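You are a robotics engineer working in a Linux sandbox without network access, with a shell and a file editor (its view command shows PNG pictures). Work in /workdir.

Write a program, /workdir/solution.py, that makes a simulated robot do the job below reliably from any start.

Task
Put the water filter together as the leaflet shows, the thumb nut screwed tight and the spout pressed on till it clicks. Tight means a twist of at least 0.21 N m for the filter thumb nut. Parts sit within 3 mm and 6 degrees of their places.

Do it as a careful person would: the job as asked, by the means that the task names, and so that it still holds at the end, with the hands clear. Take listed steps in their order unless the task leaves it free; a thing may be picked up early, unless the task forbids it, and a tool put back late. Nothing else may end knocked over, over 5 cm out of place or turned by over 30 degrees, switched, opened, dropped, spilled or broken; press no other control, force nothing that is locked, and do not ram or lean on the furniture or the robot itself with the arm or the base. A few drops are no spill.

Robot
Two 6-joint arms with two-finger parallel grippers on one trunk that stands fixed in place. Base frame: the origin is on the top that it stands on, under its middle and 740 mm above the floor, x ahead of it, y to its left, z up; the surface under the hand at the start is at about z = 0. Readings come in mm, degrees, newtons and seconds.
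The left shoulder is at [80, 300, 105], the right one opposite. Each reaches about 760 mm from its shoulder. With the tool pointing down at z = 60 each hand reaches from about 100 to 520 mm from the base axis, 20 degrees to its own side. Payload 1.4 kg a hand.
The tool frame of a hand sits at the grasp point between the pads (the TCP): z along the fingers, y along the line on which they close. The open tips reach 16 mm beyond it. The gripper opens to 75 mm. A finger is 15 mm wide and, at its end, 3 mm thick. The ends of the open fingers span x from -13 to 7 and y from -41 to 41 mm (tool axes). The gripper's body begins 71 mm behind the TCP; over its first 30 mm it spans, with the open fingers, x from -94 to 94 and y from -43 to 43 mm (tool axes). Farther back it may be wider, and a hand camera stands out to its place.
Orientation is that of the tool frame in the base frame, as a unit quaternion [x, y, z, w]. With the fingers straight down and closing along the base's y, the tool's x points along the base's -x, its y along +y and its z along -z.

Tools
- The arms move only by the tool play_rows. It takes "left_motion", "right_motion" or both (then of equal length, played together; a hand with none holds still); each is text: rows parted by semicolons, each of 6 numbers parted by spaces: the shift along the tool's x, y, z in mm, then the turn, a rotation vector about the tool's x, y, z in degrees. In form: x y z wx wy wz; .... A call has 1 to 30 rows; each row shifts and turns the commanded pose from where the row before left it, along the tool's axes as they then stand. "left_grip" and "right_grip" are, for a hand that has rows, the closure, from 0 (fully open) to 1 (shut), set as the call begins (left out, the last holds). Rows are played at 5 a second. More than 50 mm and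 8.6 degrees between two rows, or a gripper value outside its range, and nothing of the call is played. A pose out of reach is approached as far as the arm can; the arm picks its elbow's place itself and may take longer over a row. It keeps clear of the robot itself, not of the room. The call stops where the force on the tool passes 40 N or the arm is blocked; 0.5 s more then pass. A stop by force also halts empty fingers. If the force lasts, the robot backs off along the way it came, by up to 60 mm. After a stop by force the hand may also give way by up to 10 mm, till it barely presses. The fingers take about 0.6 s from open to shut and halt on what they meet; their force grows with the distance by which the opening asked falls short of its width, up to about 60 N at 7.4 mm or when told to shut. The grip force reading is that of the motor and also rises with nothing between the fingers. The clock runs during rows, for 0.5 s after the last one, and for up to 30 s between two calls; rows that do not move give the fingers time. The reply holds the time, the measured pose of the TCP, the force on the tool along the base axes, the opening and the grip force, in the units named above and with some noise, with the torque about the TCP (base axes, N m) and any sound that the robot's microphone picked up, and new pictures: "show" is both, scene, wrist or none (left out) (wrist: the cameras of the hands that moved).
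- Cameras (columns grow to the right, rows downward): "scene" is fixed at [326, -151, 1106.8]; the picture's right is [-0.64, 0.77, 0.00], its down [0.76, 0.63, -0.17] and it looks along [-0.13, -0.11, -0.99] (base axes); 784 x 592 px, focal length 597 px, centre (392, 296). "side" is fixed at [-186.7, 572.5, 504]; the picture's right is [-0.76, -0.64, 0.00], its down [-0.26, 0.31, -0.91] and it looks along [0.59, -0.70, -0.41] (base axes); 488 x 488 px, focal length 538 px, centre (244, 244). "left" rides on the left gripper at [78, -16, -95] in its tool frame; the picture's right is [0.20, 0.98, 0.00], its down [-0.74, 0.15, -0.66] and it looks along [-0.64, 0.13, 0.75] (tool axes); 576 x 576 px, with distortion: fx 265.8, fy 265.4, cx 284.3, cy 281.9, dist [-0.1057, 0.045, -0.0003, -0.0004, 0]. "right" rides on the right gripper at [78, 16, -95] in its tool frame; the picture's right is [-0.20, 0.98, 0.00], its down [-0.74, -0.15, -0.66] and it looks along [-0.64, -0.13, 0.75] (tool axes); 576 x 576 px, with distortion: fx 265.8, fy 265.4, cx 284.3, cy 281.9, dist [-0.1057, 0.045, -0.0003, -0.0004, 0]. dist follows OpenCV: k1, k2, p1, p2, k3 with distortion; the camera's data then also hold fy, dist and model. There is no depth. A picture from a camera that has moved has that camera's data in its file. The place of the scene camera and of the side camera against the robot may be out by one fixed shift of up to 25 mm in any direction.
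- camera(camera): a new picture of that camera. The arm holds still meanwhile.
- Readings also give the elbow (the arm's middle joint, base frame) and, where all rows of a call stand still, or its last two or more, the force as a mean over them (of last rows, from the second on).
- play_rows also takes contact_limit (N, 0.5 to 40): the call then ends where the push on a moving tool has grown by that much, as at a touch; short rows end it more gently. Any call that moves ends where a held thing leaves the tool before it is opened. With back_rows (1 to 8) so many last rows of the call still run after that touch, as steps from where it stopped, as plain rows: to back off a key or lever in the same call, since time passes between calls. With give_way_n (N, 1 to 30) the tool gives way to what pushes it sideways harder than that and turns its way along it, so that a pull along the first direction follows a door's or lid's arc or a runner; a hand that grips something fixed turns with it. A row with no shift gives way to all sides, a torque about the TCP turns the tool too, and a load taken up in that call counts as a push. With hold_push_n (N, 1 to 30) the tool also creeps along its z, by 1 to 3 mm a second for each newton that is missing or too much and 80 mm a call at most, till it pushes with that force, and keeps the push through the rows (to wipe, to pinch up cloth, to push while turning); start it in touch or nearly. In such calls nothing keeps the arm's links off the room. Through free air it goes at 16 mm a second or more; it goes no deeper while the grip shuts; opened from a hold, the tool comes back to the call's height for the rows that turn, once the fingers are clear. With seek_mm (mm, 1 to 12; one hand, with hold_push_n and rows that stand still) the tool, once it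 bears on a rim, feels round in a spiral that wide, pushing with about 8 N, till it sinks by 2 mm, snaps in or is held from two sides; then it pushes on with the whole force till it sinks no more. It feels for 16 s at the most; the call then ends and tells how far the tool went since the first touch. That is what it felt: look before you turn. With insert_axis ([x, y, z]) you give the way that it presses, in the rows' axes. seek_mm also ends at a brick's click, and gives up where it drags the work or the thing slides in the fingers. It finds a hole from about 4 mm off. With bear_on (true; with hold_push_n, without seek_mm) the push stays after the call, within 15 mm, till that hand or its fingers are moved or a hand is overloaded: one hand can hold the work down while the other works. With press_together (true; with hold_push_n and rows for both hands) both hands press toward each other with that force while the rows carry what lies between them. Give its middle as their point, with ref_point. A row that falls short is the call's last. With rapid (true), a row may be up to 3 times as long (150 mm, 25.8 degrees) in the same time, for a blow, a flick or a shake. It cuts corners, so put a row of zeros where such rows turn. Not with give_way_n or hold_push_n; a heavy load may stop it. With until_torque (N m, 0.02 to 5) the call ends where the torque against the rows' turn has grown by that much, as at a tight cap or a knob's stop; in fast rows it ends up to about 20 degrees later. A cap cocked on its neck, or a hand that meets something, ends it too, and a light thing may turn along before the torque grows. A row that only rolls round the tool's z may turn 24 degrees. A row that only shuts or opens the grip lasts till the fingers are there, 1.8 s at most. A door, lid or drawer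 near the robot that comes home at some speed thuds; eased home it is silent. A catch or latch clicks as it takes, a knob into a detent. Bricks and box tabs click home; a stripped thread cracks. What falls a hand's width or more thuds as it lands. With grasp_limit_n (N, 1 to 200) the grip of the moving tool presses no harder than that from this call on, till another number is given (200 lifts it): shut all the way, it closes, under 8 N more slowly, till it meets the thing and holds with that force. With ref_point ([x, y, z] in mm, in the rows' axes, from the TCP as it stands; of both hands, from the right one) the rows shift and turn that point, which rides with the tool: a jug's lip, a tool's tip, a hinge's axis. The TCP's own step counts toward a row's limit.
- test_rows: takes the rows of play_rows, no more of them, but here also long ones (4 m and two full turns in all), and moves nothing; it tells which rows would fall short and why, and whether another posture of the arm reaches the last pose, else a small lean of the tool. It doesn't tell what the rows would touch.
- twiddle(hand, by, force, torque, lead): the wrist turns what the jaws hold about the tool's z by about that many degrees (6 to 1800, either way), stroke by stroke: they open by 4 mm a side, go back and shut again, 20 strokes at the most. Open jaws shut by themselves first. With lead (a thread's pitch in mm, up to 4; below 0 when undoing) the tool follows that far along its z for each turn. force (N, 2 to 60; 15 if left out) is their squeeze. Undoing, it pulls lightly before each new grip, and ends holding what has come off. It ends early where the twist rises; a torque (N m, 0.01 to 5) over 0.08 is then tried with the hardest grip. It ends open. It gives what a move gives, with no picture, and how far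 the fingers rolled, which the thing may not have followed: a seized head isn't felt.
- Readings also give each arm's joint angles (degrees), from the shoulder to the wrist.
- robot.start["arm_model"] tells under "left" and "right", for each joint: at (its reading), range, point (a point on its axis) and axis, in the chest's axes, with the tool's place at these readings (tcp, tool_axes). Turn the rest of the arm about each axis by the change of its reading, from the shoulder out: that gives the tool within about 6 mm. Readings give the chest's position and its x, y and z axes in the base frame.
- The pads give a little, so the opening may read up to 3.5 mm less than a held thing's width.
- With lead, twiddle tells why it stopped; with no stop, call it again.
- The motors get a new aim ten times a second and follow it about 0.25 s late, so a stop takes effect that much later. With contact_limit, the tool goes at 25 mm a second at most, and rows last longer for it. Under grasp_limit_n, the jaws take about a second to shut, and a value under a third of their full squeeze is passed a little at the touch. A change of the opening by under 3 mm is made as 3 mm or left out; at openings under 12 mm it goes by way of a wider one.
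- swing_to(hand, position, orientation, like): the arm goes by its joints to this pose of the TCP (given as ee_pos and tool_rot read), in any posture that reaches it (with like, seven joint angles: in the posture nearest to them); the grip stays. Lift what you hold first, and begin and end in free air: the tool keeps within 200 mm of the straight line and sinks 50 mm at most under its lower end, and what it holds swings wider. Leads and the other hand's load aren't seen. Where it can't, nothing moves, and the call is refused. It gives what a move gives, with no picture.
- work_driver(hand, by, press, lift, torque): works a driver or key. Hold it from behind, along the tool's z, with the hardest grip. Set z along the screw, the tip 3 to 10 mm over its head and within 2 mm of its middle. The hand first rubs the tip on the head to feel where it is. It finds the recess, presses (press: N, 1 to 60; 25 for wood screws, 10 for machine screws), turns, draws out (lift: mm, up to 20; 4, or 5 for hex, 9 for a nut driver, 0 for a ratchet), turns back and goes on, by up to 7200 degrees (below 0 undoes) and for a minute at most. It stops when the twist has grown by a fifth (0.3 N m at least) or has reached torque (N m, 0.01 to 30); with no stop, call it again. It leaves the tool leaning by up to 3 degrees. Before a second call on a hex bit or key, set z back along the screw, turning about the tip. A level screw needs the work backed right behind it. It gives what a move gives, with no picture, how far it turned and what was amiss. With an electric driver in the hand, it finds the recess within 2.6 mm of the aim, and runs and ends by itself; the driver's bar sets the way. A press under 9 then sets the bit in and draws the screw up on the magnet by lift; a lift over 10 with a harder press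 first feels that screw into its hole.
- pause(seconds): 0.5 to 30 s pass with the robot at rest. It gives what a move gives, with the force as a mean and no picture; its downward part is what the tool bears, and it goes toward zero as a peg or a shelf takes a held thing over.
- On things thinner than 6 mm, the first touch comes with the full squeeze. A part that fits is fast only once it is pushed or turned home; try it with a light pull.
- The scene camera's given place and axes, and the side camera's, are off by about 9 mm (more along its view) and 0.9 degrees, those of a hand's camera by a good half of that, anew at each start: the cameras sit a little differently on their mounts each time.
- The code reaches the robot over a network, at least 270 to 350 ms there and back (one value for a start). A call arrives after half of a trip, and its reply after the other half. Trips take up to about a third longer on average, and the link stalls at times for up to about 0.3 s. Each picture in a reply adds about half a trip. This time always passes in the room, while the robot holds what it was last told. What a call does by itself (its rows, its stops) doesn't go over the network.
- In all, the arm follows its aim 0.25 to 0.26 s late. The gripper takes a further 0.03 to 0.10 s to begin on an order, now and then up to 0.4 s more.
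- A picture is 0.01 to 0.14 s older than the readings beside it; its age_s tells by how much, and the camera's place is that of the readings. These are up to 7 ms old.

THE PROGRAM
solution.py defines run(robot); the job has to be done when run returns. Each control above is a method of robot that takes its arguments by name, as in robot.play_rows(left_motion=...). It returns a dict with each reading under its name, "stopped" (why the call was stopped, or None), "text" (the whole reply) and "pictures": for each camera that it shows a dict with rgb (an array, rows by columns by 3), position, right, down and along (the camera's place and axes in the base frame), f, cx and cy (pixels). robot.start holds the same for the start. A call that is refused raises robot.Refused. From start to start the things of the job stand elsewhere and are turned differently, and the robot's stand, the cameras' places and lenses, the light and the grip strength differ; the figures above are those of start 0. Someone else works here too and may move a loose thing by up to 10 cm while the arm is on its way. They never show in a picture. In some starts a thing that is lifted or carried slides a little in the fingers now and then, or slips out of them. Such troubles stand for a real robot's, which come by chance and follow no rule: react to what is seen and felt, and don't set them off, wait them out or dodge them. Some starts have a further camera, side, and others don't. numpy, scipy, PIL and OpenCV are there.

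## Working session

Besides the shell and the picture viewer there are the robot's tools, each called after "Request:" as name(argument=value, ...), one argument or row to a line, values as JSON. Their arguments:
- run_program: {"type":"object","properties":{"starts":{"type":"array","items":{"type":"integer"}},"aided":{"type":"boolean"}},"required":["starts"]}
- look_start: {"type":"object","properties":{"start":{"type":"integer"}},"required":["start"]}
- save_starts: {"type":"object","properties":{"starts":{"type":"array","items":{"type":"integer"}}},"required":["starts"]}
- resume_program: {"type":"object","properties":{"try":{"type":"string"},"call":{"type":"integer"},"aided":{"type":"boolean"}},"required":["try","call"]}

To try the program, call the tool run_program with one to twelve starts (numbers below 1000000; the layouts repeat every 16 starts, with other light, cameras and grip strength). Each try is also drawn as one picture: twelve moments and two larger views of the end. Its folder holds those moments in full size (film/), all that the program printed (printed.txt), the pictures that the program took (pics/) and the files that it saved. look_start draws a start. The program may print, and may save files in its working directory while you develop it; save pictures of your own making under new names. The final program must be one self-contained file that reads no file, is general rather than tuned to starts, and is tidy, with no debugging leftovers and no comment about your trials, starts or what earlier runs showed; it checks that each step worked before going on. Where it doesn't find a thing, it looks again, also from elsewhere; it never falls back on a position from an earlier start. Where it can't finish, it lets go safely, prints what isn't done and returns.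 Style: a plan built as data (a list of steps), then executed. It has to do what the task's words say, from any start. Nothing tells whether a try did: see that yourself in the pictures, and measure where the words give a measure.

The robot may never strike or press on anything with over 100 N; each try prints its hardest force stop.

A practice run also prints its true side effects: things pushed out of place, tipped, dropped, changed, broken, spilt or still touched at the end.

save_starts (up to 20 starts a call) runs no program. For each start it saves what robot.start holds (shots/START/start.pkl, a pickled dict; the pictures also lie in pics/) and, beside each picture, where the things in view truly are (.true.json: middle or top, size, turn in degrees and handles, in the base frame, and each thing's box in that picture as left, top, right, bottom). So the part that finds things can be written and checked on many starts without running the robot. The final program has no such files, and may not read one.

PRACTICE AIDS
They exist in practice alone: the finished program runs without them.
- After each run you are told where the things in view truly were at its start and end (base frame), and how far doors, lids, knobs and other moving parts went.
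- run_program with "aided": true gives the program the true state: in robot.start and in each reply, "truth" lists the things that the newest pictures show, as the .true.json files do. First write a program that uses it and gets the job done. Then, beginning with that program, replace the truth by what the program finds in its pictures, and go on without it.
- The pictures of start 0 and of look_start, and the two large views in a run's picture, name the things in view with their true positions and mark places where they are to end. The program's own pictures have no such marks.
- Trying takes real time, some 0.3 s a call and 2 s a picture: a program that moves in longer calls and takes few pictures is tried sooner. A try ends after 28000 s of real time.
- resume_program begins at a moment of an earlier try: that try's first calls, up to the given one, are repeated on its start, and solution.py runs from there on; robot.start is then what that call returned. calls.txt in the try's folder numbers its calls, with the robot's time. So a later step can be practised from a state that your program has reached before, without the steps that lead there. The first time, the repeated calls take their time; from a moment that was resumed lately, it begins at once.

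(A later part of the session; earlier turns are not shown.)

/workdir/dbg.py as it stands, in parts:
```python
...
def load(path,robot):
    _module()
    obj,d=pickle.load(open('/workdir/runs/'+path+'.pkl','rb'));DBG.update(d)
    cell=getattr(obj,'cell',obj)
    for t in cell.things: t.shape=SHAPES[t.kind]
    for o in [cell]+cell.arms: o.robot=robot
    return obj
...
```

```bash
cd /workdir && cat > jt.py <<'EOF'
import pickle,sys,numpy as np
np.set_printoptions(suppress=True,linewidth=200)
f=open('runs/%s/joints.pkl'%sys.argv[1],'rb');lo,hi=int(sys.argv[2]),int(sys.argv[3]);last={}
try:
    while True:
        n,c,ok,cmd,q,F,T=pickle.load(f)[:7]
        if lo<=c<=hi and (n not in last or np.abs(cmd-last[n][0]).max()>.01): print(n[0],c,np.round(q,1),'dq',np.round(q-last[n][1],1) if n in last else '','e',np.round(cmd-q,2),F)
        last[n]=cmd,q
except EOFError: pass
EOF
python3 jt.py 024_start7 186 221; grep -A22 '== step 5' runs/024_start7/printed.txt | cut -c1-130 | grep -v look
```

```text
r 187 [  1.2 -29.3 148.1  37.1  -9.5 -22. ] dq [ 0.9 -2.3  3.1 -3.9  0.1 -1.2] e [ 3.11 -1.34  1.58  0.1   0.22 -3.71] [2.8 0.  1.2]
r 189 [  2.  -31.2 134.9  49.5  -9.4 -22.8] dq [  0.8  -1.9 -13.2  12.5   0.1  -0.8] e [ 2.35 -1.48 -0.45  2.28  0.22 -2.97] [ 0.2 -2.1 -2.2]
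r 191 [64.  21.8 60.5 71.1  2.2  0.9] dq [ 62.   53.  -74.3  21.6  11.6  23.7] e [ 0.93  2.62 -4.42  2.43  1.88 -0.19] [-2.8 -6.5 -4. ]
r 193 [62.5 24.  57.4 70.9  2.8  2. ] dq [-1.6  2.2 -3.2 -0.2  0.6  1.1] e [ 0.04  2.11 -3.76 -0.08  1.75 -0.47] [-4.1 -5.3 -4.5]
r 195 [62.6 24.  61.8 69.8 -0.4 -4.7] dq [ 0.1 -0.   4.4 -1.1 -3.2 -6.8] e [ 0.52  0.58 -0.86 -0.66 -0.71 -1.41] [0.5 4.4 4.3]
r 197 [62.6 24.4 77.9 80.2  2.4  7. ] dq [ 0.1  0.4 16.1 10.4  2.8 11.7] e [ 1.39  1.84 -1.47  1.78  2.06 -0.25] [ 0.8 -1.6  0.8]
r 199 [61.7 11.8 68.6 84.3  1.3  6.9] dq [ -0.9 -12.6  -9.3   4.   -1.1  -0.1] e [ 0.63 -0.5  -2.32  1.18  0.06 -0.89] [-0.6 -0.1 -2.6]
r 201 [ 65.7   3.5  79.4  73.7   9.4 107. ] dq [  4.   -8.3  10.8 -10.7   8.2 100.1] e [ 1.19 -0.71 -0.52 -1.48  1.48 -0.51] [3.  4.4 3.8]
r 203 [ 30.4   1.9 102.5  49.5   2.6  24.8] dq [-35.4  -1.6  23.1 -24.1  -6.8 -82.2] e [ 1.01 -1.36  1.13 -1.93 -0.53 -3.11] [2.2 2.3 1.6]
r 204 [ 21.1   1.5 108.8  42.6   0.9   1.9] dq [ -9.3  -0.4   6.3  -7.   -1.7 -22.9] e [ 0.99 -1.55  1.52 -1.58 -0.54 -2.62] [2.3 1.2 0.1]
r 206 [ 21.6   3.1 117.8  33.7   1.6   1. ] dq [ 0.5  1.6  9.  -8.8  0.7 -0.9] e [ 1.72  0.95  1.31 -1.36  1.54 -2.51] [-0.6 -0.7  1.1]
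r 208 [ 21.4   3.  123.1  26.9   3.2   4.6] dq [-0.2 -0.1  5.3 -6.8  1.6  3.6] e [ 1.53 -0.09  1.33 -1.59  1.32 -1.45] [1.3 1.1 1.5]
r 210 [ 21.4  -0.5 114.8  37.7   3.1   4.9] dq [-0.  -3.4 -8.3 10.8 -0.1  0.1] e [ 1.29 -1.05 -1.31  1.15  0.51 -2.02] [ 0.8  0.3 -3.4]
r 212 [63.1 22.5 57.3 72.5  1.8  1.8] dq [ 41.7  22.9 -57.4  34.8  -1.3  -3. ] e [ 0.8   2.39 -4.1   2.03 -0.01 -1.55] [-2.7 -5.2 -4.9]
r 214 [63.1 22.4 62.4 68.5 -1.1 -3.5] dq [ 0.1 -0.1  5.1 -4.  -2.9 -5.3] e [ 0.72  0.77 -1.78 -0.22 -0.1  -1.72] [1.7 2.2 1.4]
r 216 [63.  22.4 59.9 69.7 -0.8 -2.1] dq [-0.1  0.1 -2.5  1.2  0.3  1.4] e [ 0.89  0.61 -3.56  1.8   0.42 -0.53] [-1.4 -1.6 -3.4]
r 217 [63.2 22.4 63.6 67.7 -1.  -2.2] dq [ 0.1  0.   3.7 -2.  -0.2 -0.2] e [ 0.66  0.63 -1.64 -0.84  0.91 -0.98] [1.8 1.6 2.3]
r 218 [63.2 22.3 70.4 61.9 -0.9 -2.3] dq [-0.  -0.2  6.8 -5.8  0.1 -0. ] e [ 0.81 -0.89 -1.97 -0.39  0.62 -1.13] [2.  5.4 1.5]
r 219 [63.2 19.3 78.8 54.3 -1.1 -2.9] dq [ 0.1 -2.9  8.4 -7.7 -0.2 -0.7] e [ 0.73 -1.08 -1.14 -1.02  0.91 -1.81] [3.2 4.7 2.2]
r 221 [62.8 23.6 56.9 71.6 -1.  -2.7] dq [ -0.4   4.3 -21.8  17.4   0.1   0.5] e [ 0.47  2.33 -3.76  2.21  0.62 -0.77] [-3.1 -5.3 -6.1]
== step 5 fit the resin cartridge call 142 t 434 cpu 41
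   choose resin cartridge right [-16.8 -16.8 -16.8 -16.8 -15.7   7.5   7.    6.5]
   at [ 0.7 -1.  -0.2  0.3 -0.1 -1.2]
   gap 43.7
   in hand [-1.3 -0.1 -0.2 -0.4  0.  -1.5] [-0.1 -0.2]
   to 170.0 c154 [-11.2  -0.9 163.2] sd [0.6 0.4 0.6] tilt [2.3 1. ] F [2.9 0.9 9.5]
fit the resin cartridge: the base has been moved
fit the resin cartridge: the resin cartridge cannot be fitted as it is held
   choose resin cartridge right [-16.8 -16.8 -16.8 -16.8 -15.9   7.5   7.    6.5]
   at [ 0.1 -0.3  1.   0.4 -1.7 -0.8]
   gap 43.7
   in hand [ 0.3 -0.   0.4 -0.3  2.  -0.8] [-0.4 -0.3]
   to 170.0 c174 [ -3.4  -0.9 159.2] sd [0.6 0.4 0.5] tilt [1.5 0.8] F [ 2.4 -0.1  2.1]
```

```bash
cd /workdir && wc -l src/*.py && cat src/a_geom.py src/b_belief.py src/c_view.py
```

```text
  138 src/a_geom.py
   63 src/b_belief.py
  106 src/c_view.py
  165 src/d_shapes.py
  219 src/e_sight.py
  211 src/f_arm.py
  278 src/g_cell.py
  471 src/h_job.py
   48 src/i_plan.py
 1699 total
from contextlib import suppress
from copy import copy
from itertools import product

import cv2
import numpy as np
from scipy.linalg import block_diag
from scipy.spatial.transform import Rotation

# ---------------------------------------------------------------- geometry

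EX, EY, EZ = np.eye(3)
TOOL_DOWN = np.diag([-1.0, 1.0, -1.0])


def turn(axis, degrees):
    return cv2.Rodrigues(np.asarray(axis, float) * np.radians(degrees))[0]


def rotvec(matrix):
    return Rotation.from_matrix(matrix).as_rotvec(degrees=True)


def unit(vector):
    return np.asarray(vector, float) / np.linalg.norm(vector)


def wrap(degrees):
    return (degrees + 180.0) % 360.0 - 180.0


def bearing(vector):
    return np.degrees(np.arctan2(vector[1], vector[0]))


def heading(degrees):
    return np.array([np.cos(np.radians(degrees)), np.sin(np.radians(degrees)), 0.0])


def righted(axes):
    """The same axes, turned the shortest way till their z points up."""
    across = np.cross(axes[:, 2], EZ)
    return turn(unit(across + 1e-9), np.degrees(np.arctan2(np.linalg.norm(across), axes[2, 2]))) @ axes


def at_height(point, z):
    return np.array([point[0], point[1], z], float)


def attitude(yaw, pitch):
    """Tool axes with level jaws and the fingers leaning from straight down toward `yaw`."""
    return turn(EZ, yaw) @ turn(EY, -pitch) @ TOOL_DOWN


class Pose:
    """A rigid placement: axes (columns) and origin."""

    def __init__(self, axes=None, origin=(0.0, 0.0, 0.0)):
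        self.axes = np.eye(3) if axes is None else np.asarray(axes, float)
        self.origin = np.asarray(origin, float)

    def __mul__(self, other):
        return Pose(self.axes @ other.axes, self.axes @ other.origin + self.origin)

    def __call__(self, points):
        return np.asarray(points, float) @ self.axes.T + self.origin

    def inverse(self):
        return Pose(self.axes.T, -self.axes.T @ self.origin)

    def nudged(self, step):
        """Shifted by step[:3] (mm) and turned about the origin by step[3:] (degrees), outer axes."""
        return Pose(turn(step[3:], 1.0) @ self.axes, self.origin + step[:3])

    def minus(self, other):
        return np.r_[self.origin - other.origin, rotvec(self.axes @ other.axes.T)]


class Kinematics:
    """Joints: waist, shoulder, elbow, wrist pitch, wrist swing, roll; measured from the arm's foot."""

    UPPER, FORE, FORE_RISE, WRIST = 264.0, 252.25, 13.76, 73.8
    TCP = np.array([44.0, 0.0, 166.5])
    LOW = np.array([-140.0, -88.0, 2.0, -88.0, -88.0, -118.0])
    HIGH = np.array([140.0, 118.0, 160.0, 88.0, 88.0, 118.0])

    @classmethod
    def chain(cls, q):
        """Elbow and wrist positions, and the pose of the tool."""
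        waist = turn(EZ, q[0])
        a, b = np.radians([q[1], q[1] + q[2] - cls.FORE_RISE])
        elbow = np.array([20.0 + cls.UPPER * np.sin(a), 0.0, cls.UPPER * np.cos(a)])
        wrist = elbow + cls.FORE * np.array([np.sin(b), 0.0, np.cos(b)])
        pitched = turn(EY, q[1] + q[2] + q[3] - 180.0)
        axes = waist @ pitched @ turn(EX, q[4]) @ turn(EZ, q[5]) @ TOOL_DOWN
        return waist @ elbow, waist @ wrist, Pose(axes, waist @ (wrist - cls.WRIST * pitched[:, 2]) + axes @ cls.TCP)

    @classmethod
    def forward(cls, q):
        return cls.chain(q)[2]

    @classmethod
    def inverse(cls, pose):
        """Joint angles for a pose; beyond the length of the arm the elbow comes out straight."""
        centre = pose(-cls.TCP)
        waist = bearing(centre)
        m = turn(EZ, -waist) @ pose.axes @ TOOL_DOWN
        pitch, swing, roll = np.arctan2(m[0, 2], m[2, 2]), -np.arcsin(m[1, 2]), np.arctan2(m[1, 0], m[1, 1])
        out = np.hypot(centre[0], centre[1]) - 20.0 + cls.WRIST * np.sin(pitch)
        up = centre[2] + cls.WRIST * np.cos(pitch)
        bend = np.arccos(np.clip((out ** 2 + up ** 2 - cls.UPPER ** 2 - cls.FORE ** 2) / (2 * cls.UPPER * cls.FORE), -1, 1))
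        shoulder = np.arctan2(out, up) - np.arctan2(cls.FORE * np.sin(bend), cls.UPPER + cls.FORE * np.cos(bend))
        elbow = bend + np.radians(cls.FORE_RISE)
        return np.r_[waist, np.degrees([shoulder, elbow, pitch + np.pi - shoulder - elbow, swing, roll])]

    @classmethod
    def margin(cls, q):
        """Degrees left to the nearest joint stop or to a stretched elbow."""
        return min(np.min(q - cls.LOW), np.min(cls.HIGH - q), q[2] - 30.0)

    @classmethod
    def linkage(cls, q):
        """A point on each joint's axis, the axes, and the pose of the tool."""
        elbow, wrist, tool = cls.chain(q)
        centre = tool(-cls.TCP)
        level = heading(q[0] + 90.0)
        points = np.array([[0.0, 0.0, 0.0], 20.0 * heading(q[0]), elbow, wrist, centre, centre])
        return points, np.array([EZ, level, level, level, np.cross(level, unit(wrist - centre)), -tool.axes[:, 2]]), tool

    @classmethod
    def loads(cls, q):
        """The levers (dm) by which like weights at the elbow, wrist and hand turn each joint."""
        points, axes, tool = cls.linkage(q)
        weights = [(points[2], 2), (points[3], 3), (tool([-40.0, 0.0, -110.0]), 6)]
        return sum((axes[:, 1] * (at[0] - points[:, 0]) - axes[:, 0] * (at[1] - points[:, 1])) * (np.arange(6) < borne)
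                   for at, borne in weights) / 100.0


# ---------------------------------------------------------------- what is known, and how well

class Belief:
    """The joint covariance of everything that the pictures refine: arms, cameras and things."""

    def __init__(self):
        self.members = []
        self.cover = np.zeros((0, 0))

    def join(self, member, spread):
        member.slots = len(self.cover) + np.arange(len(spread))
        self.members.append(member)
        self.cover = block_diag(self.cover, np.diag(np.square(spread)))

    def shift(self, step):
        for member in self.members:
            member.shift(step[member.slots])

    def loosen(self, slots, spread, keep=1.0):
        factor = np.ones(len(self.cover))
        factor[slots] = keep
        self.cover *= np.outer(factor, factor)
        self.cover[slots, slots] += np.square(spread)


def levered(jacobian, lever):
    """The Jacobian of a point that rides on a frame, `lever` away from its origin."""
    return np.vstack([jacobian[:3] + np.radians(np.cross(jacobian[3:].T, lever).T), jacobian[3:]])


class Frame:
    """An uncertain placement, in the room or riding on a parent."""

    def __init__(self, belief, local, spread, parent=None):
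        self.belief, self.local, self.parent = belief, local, parent
        belief.join(self, spread)

    @property
    def pose(self):
        return self.parent.pose * self.local if self.parent else self.local

    def shift(self, step):
        self.local = self.local.nudged(step)

    def put(self, pose, spread, parent=None):
        self.local, self.parent = parent.pose.inverse() * pose if parent else pose, parent
        self.belief.loosen(self.slots, spread, keep=0.0)

    def loosen(self, spread, pivot=None):
        """Allow for a further shift, and a turn about a pivot (in the parent's axes)."""
        root = levered(np.diag(spread), np.zeros(3) if pivot is None else self.local.origin - pivot)
        self.belief.cover[np.ix_(self.slots, self.slots)] += root @ root.T

    def jacobian(self):
        """Shift and turn of the frame, in the room's axes, for each entry of the belief."""
        result, axes = np.zeros((6, len(self.belief.cover))), np.eye(3)
        if self.parent:
            axes = self.parent.pose.axes
            result = levered(self.parent.jacobian(), axes @ self.local.origin)
        result[:, self.slots] = block_diag(axes, axes)
        return result


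# ---------------------------------------------------------------- pictures

TONES = np.array([[0.3, 0.5, 0.2], [0.8, -0.8, 0.0], [0.35, 0.35, -0.7]], np.float32)
GAMMA = [1.0]


def told_pose(picture):
    u, _, v = np.linalg.svd(np.array([picture["right"], picture["down"], picture["along"]], float).T)
    return Pose(u @ v, picture["position"])


def sample(image, pixels):
    """Values of an image at an array of (column, row) pairs with two leading axes."""
    return cv2.remap(image, pixels.astype(np.float32), None, cv2.INTER_LINEAR, borderMode=cv2.BORDER_REPLICATE)


def ramp(value, low, high):
    return np.clip((value - low) / (high - low), 0.0, 1.0)


class View:
    """A picture with its lens, prepared for measuring edges and colours."""

    def __init__(self, picture, camera):
        self.rgb, self.camera, self.eye = np.asarray(picture["rgb"]), camera, camera.pose
        self.focal = np.array([picture["f"], picture.get("fy", picture["f"])], float)
        self.centre = np.array([picture["cx"], picture["cy"]], float) - 0.5
        self.radial = np.array(picture.get("dist", [0.0, 0.0])[:2], float)
        self.smooth = cv2.GaussianBlur(self.rgb.astype(np.float32), (0, 0), 0.7)
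        self.tones = cv2.transform(np.sqrt(self.smooth + 8.0) * 16.0, TONES)
        self.open = np.pad(np.ones(np.array(self.rgb.shape[:2]) - 8, np.float32), 4)
        self.maps = {}

    def project(self, points):
        """Pixels of points given in the camera's axes."""
        flat = points[..., :2] / np.maximum(points[..., 2:], 1.0)
        r2 = np.minimum(flat[..., :1] ** 2 + flat[..., 1:] ** 2, 4.0)
        return flat * (1 + self.radial[0] * r2 + self.radial[1] * r2 ** 2) * self.focal + self.centre

    def shows(self, points):
        """Which points of the room lie in the picture, at a size that is worth searching."""
        seen = self.eye.inverse()(points)
        pixels = self.project(seen)
        return ((seen[:, 2] > 40.0) & (np.linalg.norm(seen, axis=1) < 2.3 * self.focal[0])
                & np.all((pixels > 0.0) & (pixels < self.open.shape[::-1]), 1))

    def trace(self, points, halves):
        """Pixels, half lengths (as vectors) and normals of edge pieces given in the camera's axes."""
        pixels = self.project(points)
        along = (self.project(points + 0.1 * halves) - pixels) * 10.0
        return pixels, along, along[..., ::-1] * [1.0, -1.0] / (np.linalg.norm(along, axis=-1, keepdims=True) + 1e-9)

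    def block(self, points):
        """Leave out of all measuring what lies behind the hull of these points (camera's axes)."""
        hull = cv2.convexHull(np.clip(self.project(points), -3000, 3000).astype(np.int32))
        cv2.fillConvexPoly(self.open, hull, 0.0)
        cv2.polylines(self.open, [hull], True, 0.0, 6)

    def nearest_edges(self, pixels, along, normals, spread, contrast):
        """For each piece, the offset of the likeliest edge along its normal and a weight for it."""
        reach = np.ceil(2.5 * spread + 2.0)
        offsets = np.arange(-reach, reach + 0.01, 0.5)
        line = pixels[:, None] + offsets[:, None] * normals[:, None]
        profile = sum(sample(self.smooth, line + k * along[:, None]) for k in np.linspace(-0.8, 0.8, 5)) / 5.0 + 8.0
        level = profile.mean(1, keepdims=True)
        profile = (8.0 / GAMMA[0] * np.sqrt(level) * (profile / level) ** GAMMA[0]) @ TONES.T
        strength = np.linalg.norm(profile[:, 2:] - profile[:, :-2], axis=-1)
        before, here, after = strength[:, :-2], strength[:, 1:-1], strength[:, 2:]
        peak = (here > before) & (here >= after)
        place = offsets[2:-2] + 0.25 * (before - after) / np.minimum(before - 2 * here + after, -1e-6) * peak
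        odds = peak * here ** 2 / (here ** 2 + (4.0 * contrast) ** 2) * (1 + here / 30.0) * np.exp(-0.5 * (place / spread) ** 2)
        pick = np.arange(len(pixels)), np.argmax(odds, 1)
        return place[pick], odds[pick] / (odds.sum(1) + 0.15)

    def edge_support(self, pixels, normals, blur, contrast):
        """Up to 1 for each piece: how clearly an edge with that normal runs through it."""
        if contrast not in self.maps:
            smooth = cv2.GaussianBlur(self.tones, (0, 0), 0.5)
            dx, dy = (cv2.Sobel(smooth, cv2.CV_32F, *d, scale=0.125) for d in ((1, 0), (0, 1)))
            xx, yy, xy = np.sum(dx * dx, -1), np.sum(dy * dy, -1), np.sum(dx * dy, -1)
            self.maps[contrast] = np.dstack([xx - yy, 2 * xy]) * (self.open / (xx + yy + (3.5 * contrast) ** 2))[..., None]
        if (contrast, blur) not in self.maps:
            self.maps[contrast, blur] = cv2.GaussianBlur(self.maps[contrast], (0, 0), blur) * np.hypot(1.0, blur / 2.0)
        field = sample(self.maps[contrast, blur], pixels)
        nx, ny = normals[..., 0], normals[..., 1]
        return np.clip(field[..., 0] * (nx * nx - ny * ny) + field[..., 1] * 2 * nx * ny, -0.1, 1.0)

    def colours(self):
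        """For each colour name, a map of how well the pixels answer to it."""
        if "colours" not in self.maps:
            pixels = self.smooth[::6, ::6].reshape(-1, 3)
            light = pixels.mean(1)
            plain = (np.ptp(pixels, axis=1) < 0.25 * light) & (light > np.median(light))
            grey = np.median(pixels[plain], axis=0) if plain.any() else np.full(3, 170.0)
            hue, rich, value = cv2.split(cv2.cvtColor((self.smooth + 5.0) / grey.astype(np.float32), cv2.COLOR_RGB2HSV))
            dull = ramp(rich, 0.6, 0.4)
            self.maps["colours"] = {
                "red": ramp(np.abs(wrap(hue)), 22, 12) * ramp(rich, 0.25, 0.45),
                "orange": ramp(np.abs(hue - 30), 20, 13) * ramp(rich, 0.3, 0.5),
                "blue": ramp(np.abs(hue - 218), 30, 18) * ramp(rich, 0.3, 0.5),
                "white": ramp(value, 0.8, 1.1) * ramp(rich, 0.3, 0.2),
                "black": ramp(value, 0.55, 0.3) * dull,
                "slate": ramp(value, 0.9, 0.7) * ramp(value, 0.1, 0.2) * dull * ramp(np.abs(hue - 205), 70, 45)}
        return self.maps["colours"]
```

```bash
cd /workdir && cat src/d_shapes.py src/e_sight.py
```

```text
# ---------------------------------------------------------------- shapes

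class Shape:
    """Edges of a thing as short pieces, and the upright tubes that it fills.

    A piece with a radius is the outline of a round bar. An edge shows where one of its two
    faces is turned to the camera; a soft edge only where the other one is turned away.
    """

    def __init__(self, height, radius, turns=None, contrast=1.0):
        self.height, self.radius, self.contrast = height, radius, contrast
        self.turns, self.turned = turns, turns is not None
        self.pieces = np.zeros((0, 14))
        self.tubes = []
        self.hull = []
        self.coats = []

    def curve(self, points, radius=0.0, faces=None):
        points = np.asarray(points, float)
        half = np.diff(points, axis=0) / 2.0
        outward = np.cross(half, EZ) / np.linalg.norm(half, axis=1, keepdims=True)
        normals = {"up": EZ + 0 * half, "down": -EZ + 0 * half, "out": outward, "in": -outward, "any": 0 * half}
        first, second, *soft = (faces or "any any").split()
        for signed in (radius, -radius) if radius else (0.0,):
            rows = np.c_[points[:-1] + half, half, np.full(len(half), signed), normals[first], normals[second], np.full(len(half), len(soft))]
            self.pieces = np.vstack([self.pieces, rows])
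        return self

    def circle(self, radius, z, faces=None, x=0.0, bar=0.0):
        count = int(np.clip(radius * 1.3, 10, 36))
        return self.curve([heading(a) * radius / np.cos(np.pi / count) + [x, 0.0, z]
                           for a in np.linspace(0.0, 360.0, count + 1)], bar, faces)

    def bar(self, radius, low, high, x=0.0):
        count = max(int((high - low) / 6.0 + 0.5), 1)
        return self.curve([[x, 0.0, z] for z in np.linspace(low, high, count + 1)], radius)

    def post(self, radius, low, high, x=0.0, bore=0.0, foot="out down"):
        self.bar(radius, low, high, x).circle(radius, high, "up out", x)
        if foot:
            self.circle(radius, low, foot, x)
        if bore:
            self.circle(bore, high, "up up", x)
        self.tubes.append((x, bore, radius, low, high))
        return self

    def oblong(self, length, width, corner, z, faces, x=0.0, step=8.0):
        """A rectangle with round corners."""
        points = []
        for k, (sx, sy) in enumerate([(1, 1), (-1, 1), (-1, -1), (1, -1)]):
            centre = np.array([x + sx * (length / 2 - corner), sy * (width / 2 - corner), z])
            points += [centre + corner * heading(90 * k + a) for a in np.linspace(0, 90, 6)]
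            side = (width if k % 2 else length) - 2 * corner
            shares = np.linspace(0, side, int(side / step) + 1)[1:-1]
            points += list(points[-1] + np.outer(shares, heading(90 * k + 180)))
        return self.curve(points + points[:1], 0.0, faces)

    def paint(self, colour, radii, z, x=0.0, count=8):
        """Points on circles at which the thing has this colour."""
        self.coats.append((colour, np.array([heading(a + 20.0 * r) * r + [x, 0.0, z] for r in radii
                                             for a in np.arange(count) * 360.0 / count])))
        return self

    def bulk(self, radius, low, high, x=0.0):
        """Room that the hand has to keep out of, though it hides nothing."""
        self.hull.append((x, 0.0, radius, low, high))
        return self

    def facing(self, eye):
        """Edge points and whether they show, for an eye given in the shape's own axes."""
        middle, half, radius = self.pieces[:, :3], self.pieces[:, 3:6], self.pieces[:, 6:7]
        sight = eye - middle
        sight = sight / np.linalg.norm(sight, axis=-1, keepdims=True)
        across = np.cross(half, sight)
        breadth = np.linalg.norm(across, axis=-1, keepdims=True)
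        away, toward = np.sort([np.sum(sight * self.pieces[:, k:k + 3], -1) for k in (7, 10)], axis=0)
        turned = (toward > 0.08) & ((away < 0.05) | (self.pieces[:, 13] == 0.0))
        plain = ~self.pieces[:, 7:].any(1)
        slanted = breadth[..., 0] > 0.25 * np.linalg.norm(half, axis=1)
        return middle + radius * across / (breadth + 1e-9), (plain | turned) & slanted

    def hides(self, eye, points, slack):
        """Which of the points, given in the shape's own axes, lie behind its tubes."""
        hidden = np.zeros(len(points), bool)
        ray = eye - points
        ray[:, 2] += 1e-9
        for x, inner, outer, low, high in self.tubes:
            ends = np.sort((np.array([[low - slack], [high + slack]]) - points[:, 2]) / ray[:, 2], axis=0)
            ends = np.clip(ends, 0.0, 1.0)
            flat = points[:, :2] - [x, 0.0]
            nearest = np.clip(-np.sum(flat * ray[:, :2], 1) / np.sum(ray[:, :2] ** 2, 1), *ends)
            reach = [np.linalg.norm(flat + t[:, None] * ray[:, :2], axis=1) for t in (*ends, nearest)]
            hidden |= (ends[1] > ends[0]) & (reach[2] < outer + slack) & (np.maximum(*reach[:2]) > inner - slack)
        return hidden


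def cartridge(colour):
    return Shape(30.0, 22.0).post(22.0, 0.0, 30.0, bore=6.1).paint(colour, (11, 17), 30.0)


def base_shape():
    shape = Shape(164.0, 70.0, (360.0, 15.0)).oblong(150.0, 100.0, 26.0, 20.8, "up out", 19.8).oblong(147.0, 97.5, 26.0, 0.0, "out out", 19.8)
    shape.post(34.6, 21.5, 32.2, bore=30.5, foot="out out").post(5.8, 28.0, 134.0, foot=None).post(3.7, 134.0, 164.0, foot=None)
    shape.post(3.2, 27.0, 39.0, NIPPLE, foot=None).circle(9.6, 26.2, "up up", NIPPLE)
    return shape.paint("white", (41,), 22.0).paint("white", (17,), 22.0, NIPPLE).bulk(55.0, 0.0, 22.0).bulk(55.0, 0.0, 22.0, 42.0)


def spout_shape():
    shape = Shape(120.0, 14.0, (360.0, 30.0)).post(8.8, 0.0, 24.3).bar(3.7, 30.0, 96.0).bar(3.7, 87.0, 96.0, 40.4)
    shape.curve([[20.2 - 20.2 * np.cos(a), 0.0, 96.0 + 20.2 * np.sin(a)] for a in np.linspace(0, np.pi, 13)], 3.7)
    return shape.bulk(4.0, 24.0, 108.0).bulk(4.0, 86.0, 108.0, 40.4).bulk(4.0, 108.0, 118.0, 11.0).bulk(4.0, 108.0, 118.0, 29.0)


def finger_shape(gap, side):
    """The outlines of both fingers as the hand's own camera sees them."""
    lines = [(-1, (-4.3, 0.4, 17.9), (-55.6, -2.6, -39.0), 20), (-1, (4.9, -7.3, -9.3), (4.8, -3.1, 13.9), 6),
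             (-1, (5.1, -25.1, -53.2), (5.2, -8.7, -14.4), 16), (-1, (4.8, -25.4, -60.4), (4.9, -25.3, -54.4), 4),
             (1, (-49.7, 2.1, -33.4), (-7.6, -0.5, 13.1), 18), (1, (-4.5, 0.0, 15.5), (3.4, 0.1, 15.8), 3),
             (1, (5.2, 2.9, 13.5), (5.3, 6.9, -9.8), 8), (1, (5.6, 8.3, -14.7), (5.6, 22.1, -47.4), 14),
             (1, (4.6, 23.6, -50.1), (4.3, 23.9, -62.7), 6)]
    shape = Shape(0.0, 0.0)
    for finger, start, end, count in lines:
        shape.curve((np.linspace(start, end, count + 1) + [0.0, finger * gap / 2, 0.0]) * [1, side, 1])
    return shape


def hand_blocks(gap):
    """The hand as a few convex blocks, in the tool's axes."""
    tip = np.array([[-5, 0, 17], [5, 0, 17], [5, 3.5, 17], [-5, 3.5, 17], [6, 9, -12], [-60, 0, -42], [6, 0, -72]])
    root = np.array([[6, 9, -12], [6, 26, -53], [6, 27, -72], [-60, 0, -42], [-60, 25, -72], [-75, 0, -72], [6, 0, -72]])
    body = np.array([[x, y, z] for x in (-94, 0) for y in (-60, -30, 0, 30, 60) for z in (-62, -110)], float)
    return [(block + [0, gap / 2, 0]) * [1, finger, 1] for block in (tip, root) for finger in (-1, 1)] + [body]


def hand_balls(gap, side):
    """The hand as balls (x, y, z, radius) in the tool's axes."""
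    finger = np.array([[2, 1.5, 14, 2], [-3, 1.5, 14, 2], [2, 2.5, 5, 3], [-10, 2.5, 6, 3], [1, 3.5, -8, 4], [-21, 3.5, -8, 4],
                       [-1, 7, -24, 7], [-18, 7, -24, 7], [-33, 7, -24, 7], [-4, 11, -42, 10], [-26, 11, -42, 10],
                       [-48, 11, -42, 10], [-6, 14, -58, 12], [-34, 14, -58, 12], [-62, 14, -58, 12]], float)
    body = [[x, y, -75.0, 13.0] for x in np.linspace(-82, -6, 6) for y in np.linspace(-33, 33, 5)]
    rest = [[-44, 0, -125, 45], [-44, 0, -170, 45], [25, 5 * -side, -125, 14], [55, 10 * -side, -115, 14], [84, 16 * -side, -103, 19]]
    return np.vstack([(finger + [0, gap / 2, 0, 0]) * [1, f, 1, 1] for f in (-1, 1)] + [body, rest])


OPEN = 75.0
TIPS = np.array([-2.0, 0.0, 11.0])
NIPPLE = 72.0
TRAY_FLOOR, RIBS = 6.0, 13.0
SHAPES = {
    "tray": Shape(18.0, 110.0, (180.0, 7.5)).oblong(225.0, 265.8, 13.0, 17.6, "in in", step=14.0)
    .oblong(223.5, 264.0, 13.0, 0.0, "out out", step=14.0).paint("slate", (35, 70, 100), TRAY_FLOOR, count=12),
    "ribs": Shape(RIBS, 0.0).curve([[9.0, -28.0, RIBS], [9.0, 28.0, RIBS]]).curve([[-9.0, -28.0, RIBS], [-9.0, 28.0, RIBS]]),
    "base": base_shape(),
    "ring": Shape(4.0, 28.0).circle(26.0, 2.0, bar=2.1).paint("red", (26,), 3.0, count=16).bulk(28.0, 0.0, 4.0),
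    "disc": Shape(7.0, 22.0).post(22.1, 0.0, 7.0, bore=6.2).circle(19.4, 7.0, "up up").paint("blue", (8, 20), 7.0),
    "carbon cartridge": cartridge("black"),
    "resin cartridge": cartridge("orange"),
    "mineral cartridge": cartridge("white"),
    "sleeve": Shape(116.0, 28.0, contrast=0.4).bar(27.6, 0.0, 116.0).circle(27.6, 116.0).circle(27.6, 0.0, "out out").bulk(28.0, 0.0, 116.0),
    "lid": Shape(16.0, 29.5).post(29.6, 7.2, 16.0, bore=4.1).paint("white", (12, 25), 16.0),
    "nut": Shape(20.0, 16.0).post(15.6, 4.3, 18.2).paint("black", (7, 12), 18.0),
    "spout": spout_shape(),
}


# ---------------------------------------------------------------- fitting shapes to pictures

def lying(shift, yaw=0.0):
    """The uncertainty of a thing that rests on a level surface."""
    return np.array([shift, shift, 0.1, 0.03, 0.03, yaw])


class Thing(Frame):
    def __init__(self, belief, kind, pose, spread, parent=None, shape=None):
        super().__init__(belief, pose, spread, parent)
        self.kind, self.shape = kind, shape or SHAPES[kind]
        self.match = self.shown = 0.0
        self.found = self.confirmed = self.doubted = False
        self.clues, self.stray = [], 150.0

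    def doubt(self, stray=150.0):
        """Note that it is not where it was, but probably within that distance."""
        if not self.doubted:
            self.clues, self.stray = [], stray
        self.doubted = True

    def standing(self):
        """Whether it rests on the table or on other things, and is not in a hand."""
        return self.parent is None or isinstance(self.parent, Thing)


class Outline:
    """The edge pieces of one thing that show in a view, and how they move with the belief."""

    def __init__(self, view, thing, others):
        eye, pose = view.camera.pose, thing.pose
        points, facing = thing.shape.facing(pose.inverse()(eye.origin))
        points = pose(points)
        seen = eye.inverse()(points)
        free = facing & (seen[:, 2] > 15.0) & (sample(view.open, view.project(seen)[None])[0] > 0.99)
        for other in others:
            if free.any() and other.shape.tubes:
                back = other.pose.inverse()
                slack = -0.7 if other is thing or thing.parent is other or thing.parent is other.parent is not None else 2.0
                free[free] = ~other.shape.hides(back(eye.origin), back(points[free]), slack)
        self.free = free
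        self.thing, self.count, self.share = thing, free.sum(), free.sum() / max(facing.sum(), 1)
        if self.count:
            halves = thing.shape.pieces[free, 3:6] @ pose.axes.T @ eye.axes
            self.pixels, self.along, self.normals = view.trace(seen[free], halves)
            slopes = np.stack([view.project(seen[free] + 0.01 * axis) - self.pixels for axis in eye.axes], -1) * 100.0
            lever = (points[free] - pose.origin)[:, None]
            relative = thing.jacobian() - levered(view.camera.jacobian(), pose.origin - eye.origin)
            self.motion = np.concatenate([slopes, np.radians(np.cross(lever, slopes))], -1) @ relative


def outlines(view, things, others):
    found = [Outline(view, thing, others) for thing in things]
    return [outline for outline in found if outline.count >= 10]


def coat_factor(view, shape, pixels_of):
    """Between 0.25 and 1: how well the picture has the shape's colours at `pixels_of` its spots."""
    factor = 1.0
    for colour, spots in shape.coats:
        coat = sample(view.colours()[colour], pixels_of(spots)).mean(1)
        factor = factor * (0.25 + 0.75 * ramp(coat, 0.05, 0.65)) ** (1.0 / len(shape.coats))
    return factor


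def rough_step(cover, view, lines):
    """A draw from the belief that lays some outlines onto the picture's edges, by sampling."""
    random = np.random.default_rng(len(lines))
    values, vectors = np.linalg.eigh(cover)
    root = vectors * np.sqrt(np.maximum(values, 0.0))
    picks = [random.permutation(line.count)[:max(120 // len(lines), 36)] for line in lines]
    motions = [line.motion[pick] @ root for line, pick in zip(lines, picks)]
    across = np.vstack([np.einsum("ka,kan->kn", line.normals[pick], motion) for line, pick, motion in zip(lines, picks, motions)])
    _, sizes, ways = np.linalg.svd(across / np.sqrt(len(across)), False)
    if np.linalg.norm(sizes) < 0.7:
        return np.zeros(len(root))
    sizes, ways = sizes[sizes > 0.2][:7], ways[sizes > 0.2][:7]
    best, width = np.zeros((1, len(sizes))), np.full(len(sizes), 1.4)
    for blur in [b for b in (6.0, 6.0, 4.0, 3.0, 2.0) if b < 1.5 * np.linalg.norm(sizes)] + [1.4, 1.0, 0.7]:
        draws = np.vstack([best, best[random.integers(len(best), size=1500)] + random.normal(size=(1500, len(sizes))) * width])
        score = 0.0
        for line, pick, motion in zip(lines, picks, motions):
            shifts = (draws @ (motion @ ways.T).reshape(-1, len(sizes)).T).reshape(len(draws), -1, 2)
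            support = view.edge_support(line.pixels[pick] + shifts, line.normals[pick], blur, line.thing.shape.contrast).mean(1)
            if sizes[0] > 6.0:
                seen = view.camera.pose.inverse() * line.thing.pose
                support *= coat_factor(view, line.thing.shape, lambda spots: view.project(seen(spots)) + shifts.mean(1)[:, None])
            score = score + support / len(lines)
        best = draws[np.argsort(0.004 * np.sum(draws ** 2, 1) - score)[:30]]
        width = np.minimum(0.7, (0.5 if blur < 6.0 else 0.8) * blur / sizes)
    return root @ ways.T @ best[0]


def refine(belief, view, things, others, prior, total, spreads):
    """Gauss-Newton on the edges, the belief being `total` away from its prior; gives both anew."""
    cover = prior
    for spread in spreads:
        rows, offsets, weights = [], [], []
        for line in outlines(view, things, others):
            offset, weight = view.nearest_edges(line.pixels, line.along, line.normals, spread, line.thing.shape.contrast)
            line.thing.match = np.mean((np.abs(offset) < 1.2 * spread) * ramp(weight, 0.2, 0.6))
            rows.append(np.einsum("ka,kan->kn", line.normals, line.motion))
            offsets.append(offset)
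            weights.append(weight / (0.5 ** 2 * (1.0 + line.count / 25.0)))
        if not rows:
            break
        rows, offsets, weights = np.vstack(rows), np.concatenate(offsets), np.concatenate(weights)
        step = np.zeros(len(total))
        for _ in range(3):
            weighted = rows.T * (weights / (1.0 + ((offsets - rows @ step) / (0.7 * spread)) ** 2))
            cover = np.linalg.solve(np.eye(len(total)) + prior @ (weighted @ rows), prior)
            step = cover @ (weighted @ (offsets + rows @ total)) - total
        belief.shift(step)
        total = total + step
    view.eye = view.camera.pose
    return (cover + cover.T) / 2.0, total


def absorb(belief, view, things, others):
    """Match the things all together and the rest one by one; update the belief with those found."""
    prior, total, found = belief.cover.copy(), np.zeros(len(belief.cover)), []
    for thing in things:
        line = Outline(view, thing, others)
        thing.match, thing.found = 0.0, False
        thing.shown = line.share * (line.count >= 16 and np.linalg.norm(thing.pose.origin - view.eye.origin) < 1.75 * view.focal[0])
    shown = [thing for thing in things if thing.shown > 0.25]
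    tries = [([thing for thing in shown if thing.standing() and not thing.doubted], 0.0, 0.55)]
    tries += [([thing], 0.0, 0.55) for thing in shown]
    tries += [([thing], 1.0, 0.65) for thing in shown if thing.shown > 0.5 and not thing.parent]
    for group, nudge, needed in tries:
        lines = outlines(view, [thing for thing in group if not thing.found], others)
        if not lines:
            continue
        group, extra = [line.thing for line in lines], np.zeros(len(total))
        extra[group[0].slots] = (nudge * lying(4.0, 5.0 * group[0].shape.turned)) ** 2
        loose = belief.cover + np.diag(extra)
        step = rough_step(loose, view, lines)
        belief.shift(step)
        cover, step = refine(belief, view, group, others, loose, step, (1.6, 1.1, 0.8))
        good = [thing for thing in group if thing.match > needed]
        if 2 * len(good) < len(group):
            belief.shift(-step)
            continue
        if len(good) < len(group):
            cover, step = refine(belief, view, good, others, loose, step, (1.0, 0.8))
        belief.cover, prior, total, found = cover, prior + np.diag(extra), total + step, found + good
        for thing in good:
            thing.found = True
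    belief.cover, _ = refine(belief, view, found, others, prior, total, (1.0, 0.8))


def unexplained(view, things):
    """The same view with the things that are known left out."""
    rest = copy(view)
    rest.open, rest.maps = view.open.copy(), {"colours": view.colours()}
    for thing in things:
        points = (view.eye.inverse() * thing.pose)(thing.shape.pieces[:, :3])
        if thing.kind == "tray":
            for point, pixel in zip(points, view.project(points)):
                if point[2] > 40.0:
                    cv2.circle(rest.open, pixel.astype(int), int(1.0 + 8.0 * view.focal[0] / np.linalg.norm(point)), 0.0, -1)
        elif thing.kind not in ("ribs", "spout") and points[:, 2].min() > 20.0:
            rest.block(points[(thing.shape.pieces[:, 2] < 40.0) | (thing.kind != "base")])
    return rest


def likeness(views, shape, axes, origins, blur, most):
    """How well some views show the shape at each of some places that lie close together.

    The lower, middle and upper third of the outline all have to show; `blur` is in mm.
    """
    support, room, count = np.zeros((3, len(origins), 3))
    for view in views:
        eye = view.eye
        back = eye.inverse()
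        points, facing = shape.facing(axes.T @ (eye.origin - origins.mean(0)))
        pick = np.flatnonzero(facing)
        pick = pick[np.argsort(shape.pieces[pick, 2], kind="stable")][np.linspace(0, len(pick) - 1, most).astype(int)]
        pixels, _, normals = view.trace(back(origins[:, None] + points[pick] @ axes.T), shape.pieces[pick, 3:6] @ axes.T @ eye.axes)
        width = 2.0 ** np.round(np.log2(np.clip(blur * view.focal[0] / np.linalg.norm(eye.origin - origins.mean(0)), 0.5, 8.0)))
        free = sample(view.open, pixels)
        coat = coat_factor(view, shape, lambda spots: view.project(back(origins[:, None] + spots @ axes.T)))
        support += ((view.edge_support(pixels, normals, width, shape.contrast) * free).T * coat).T.reshape(len(origins), 3, -1).mean(2)
        room += free.reshape(len(origins), 3, -1).mean(2)
        count += 1.0
    return np.prod(np.maximum(support / np.maximum(room, 0.7 * count ** 0.7), 0.02), 1) ** (1.0 / 3.0)


def sightings(views, shape, low, high, rest):
    """The best places (score, pose) for a shape between two corners, best first.

    `rest` turns points of the table into the places at which the thing could stand there.
    """
    turns = np.arange(0.0, *shape.turns) if shape.turned else np.zeros(1)
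    step = float(np.clip(shape.radius / 6.0, 3.0, 12.0))
    tile = np.mgrid[:16, :16, :1].reshape(3, -1).T * step
    seeds = []
    for corner in np.mgrid[low[0]:high[0]:16 * step, low[1]:high[1]:16 * step].reshape(2, -1).T:
        origins = tile + at_height(corner, 0.0)
        origins = rest(origins[np.all(origins[:, :2] < high[:2], 1)])
        origins = origins[views[-1].shows(origins)]
        for yaw in turns if len(origins) else ():
            score = likeness(views, shape, turn(EZ, yaw), origins, 0.4 * step, 48)
            seeds += [(score[k], origins[k], yaw) for k in np.argsort(-score)[:3]]
    seeds.sort(key=lambda seed: -seed[0])
    tried, found = [], []
    for _, origin, yaw in seeds:
        if len(found) < 8 and all(np.linalg.norm(origin - o) > 2.5 * step or abs(wrap(yaw - y)) > 65.0 for o, y in tried):
            tried.append((origin, yaw))
            for share, blur, wide in ((0.5, 0.2, 2), (0.2, 0.08, 10), (0.08, 0.0, 2)):
                origins = origin + (np.mgrid[-2:3, -2:3, :1].reshape(3, -1).T * share * step)
                yaws = yaw + (np.arange(-wide, wide + 1) * share * shape.turns[1] if shape.turned else turns)
                scores = np.array([likeness(views, shape, turn(EZ, y), origins, blur * step, 150) for y in yaws])
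                i, k = np.unravel_index(np.argmax(scores), scores.shape)
                origin, yaw = origins[k], yaws[i]
            found.append((scores.max(), Pose(turn(EZ, yaw), origin)))
    return sorted(found, key=lambda pair: -pair[0])
```

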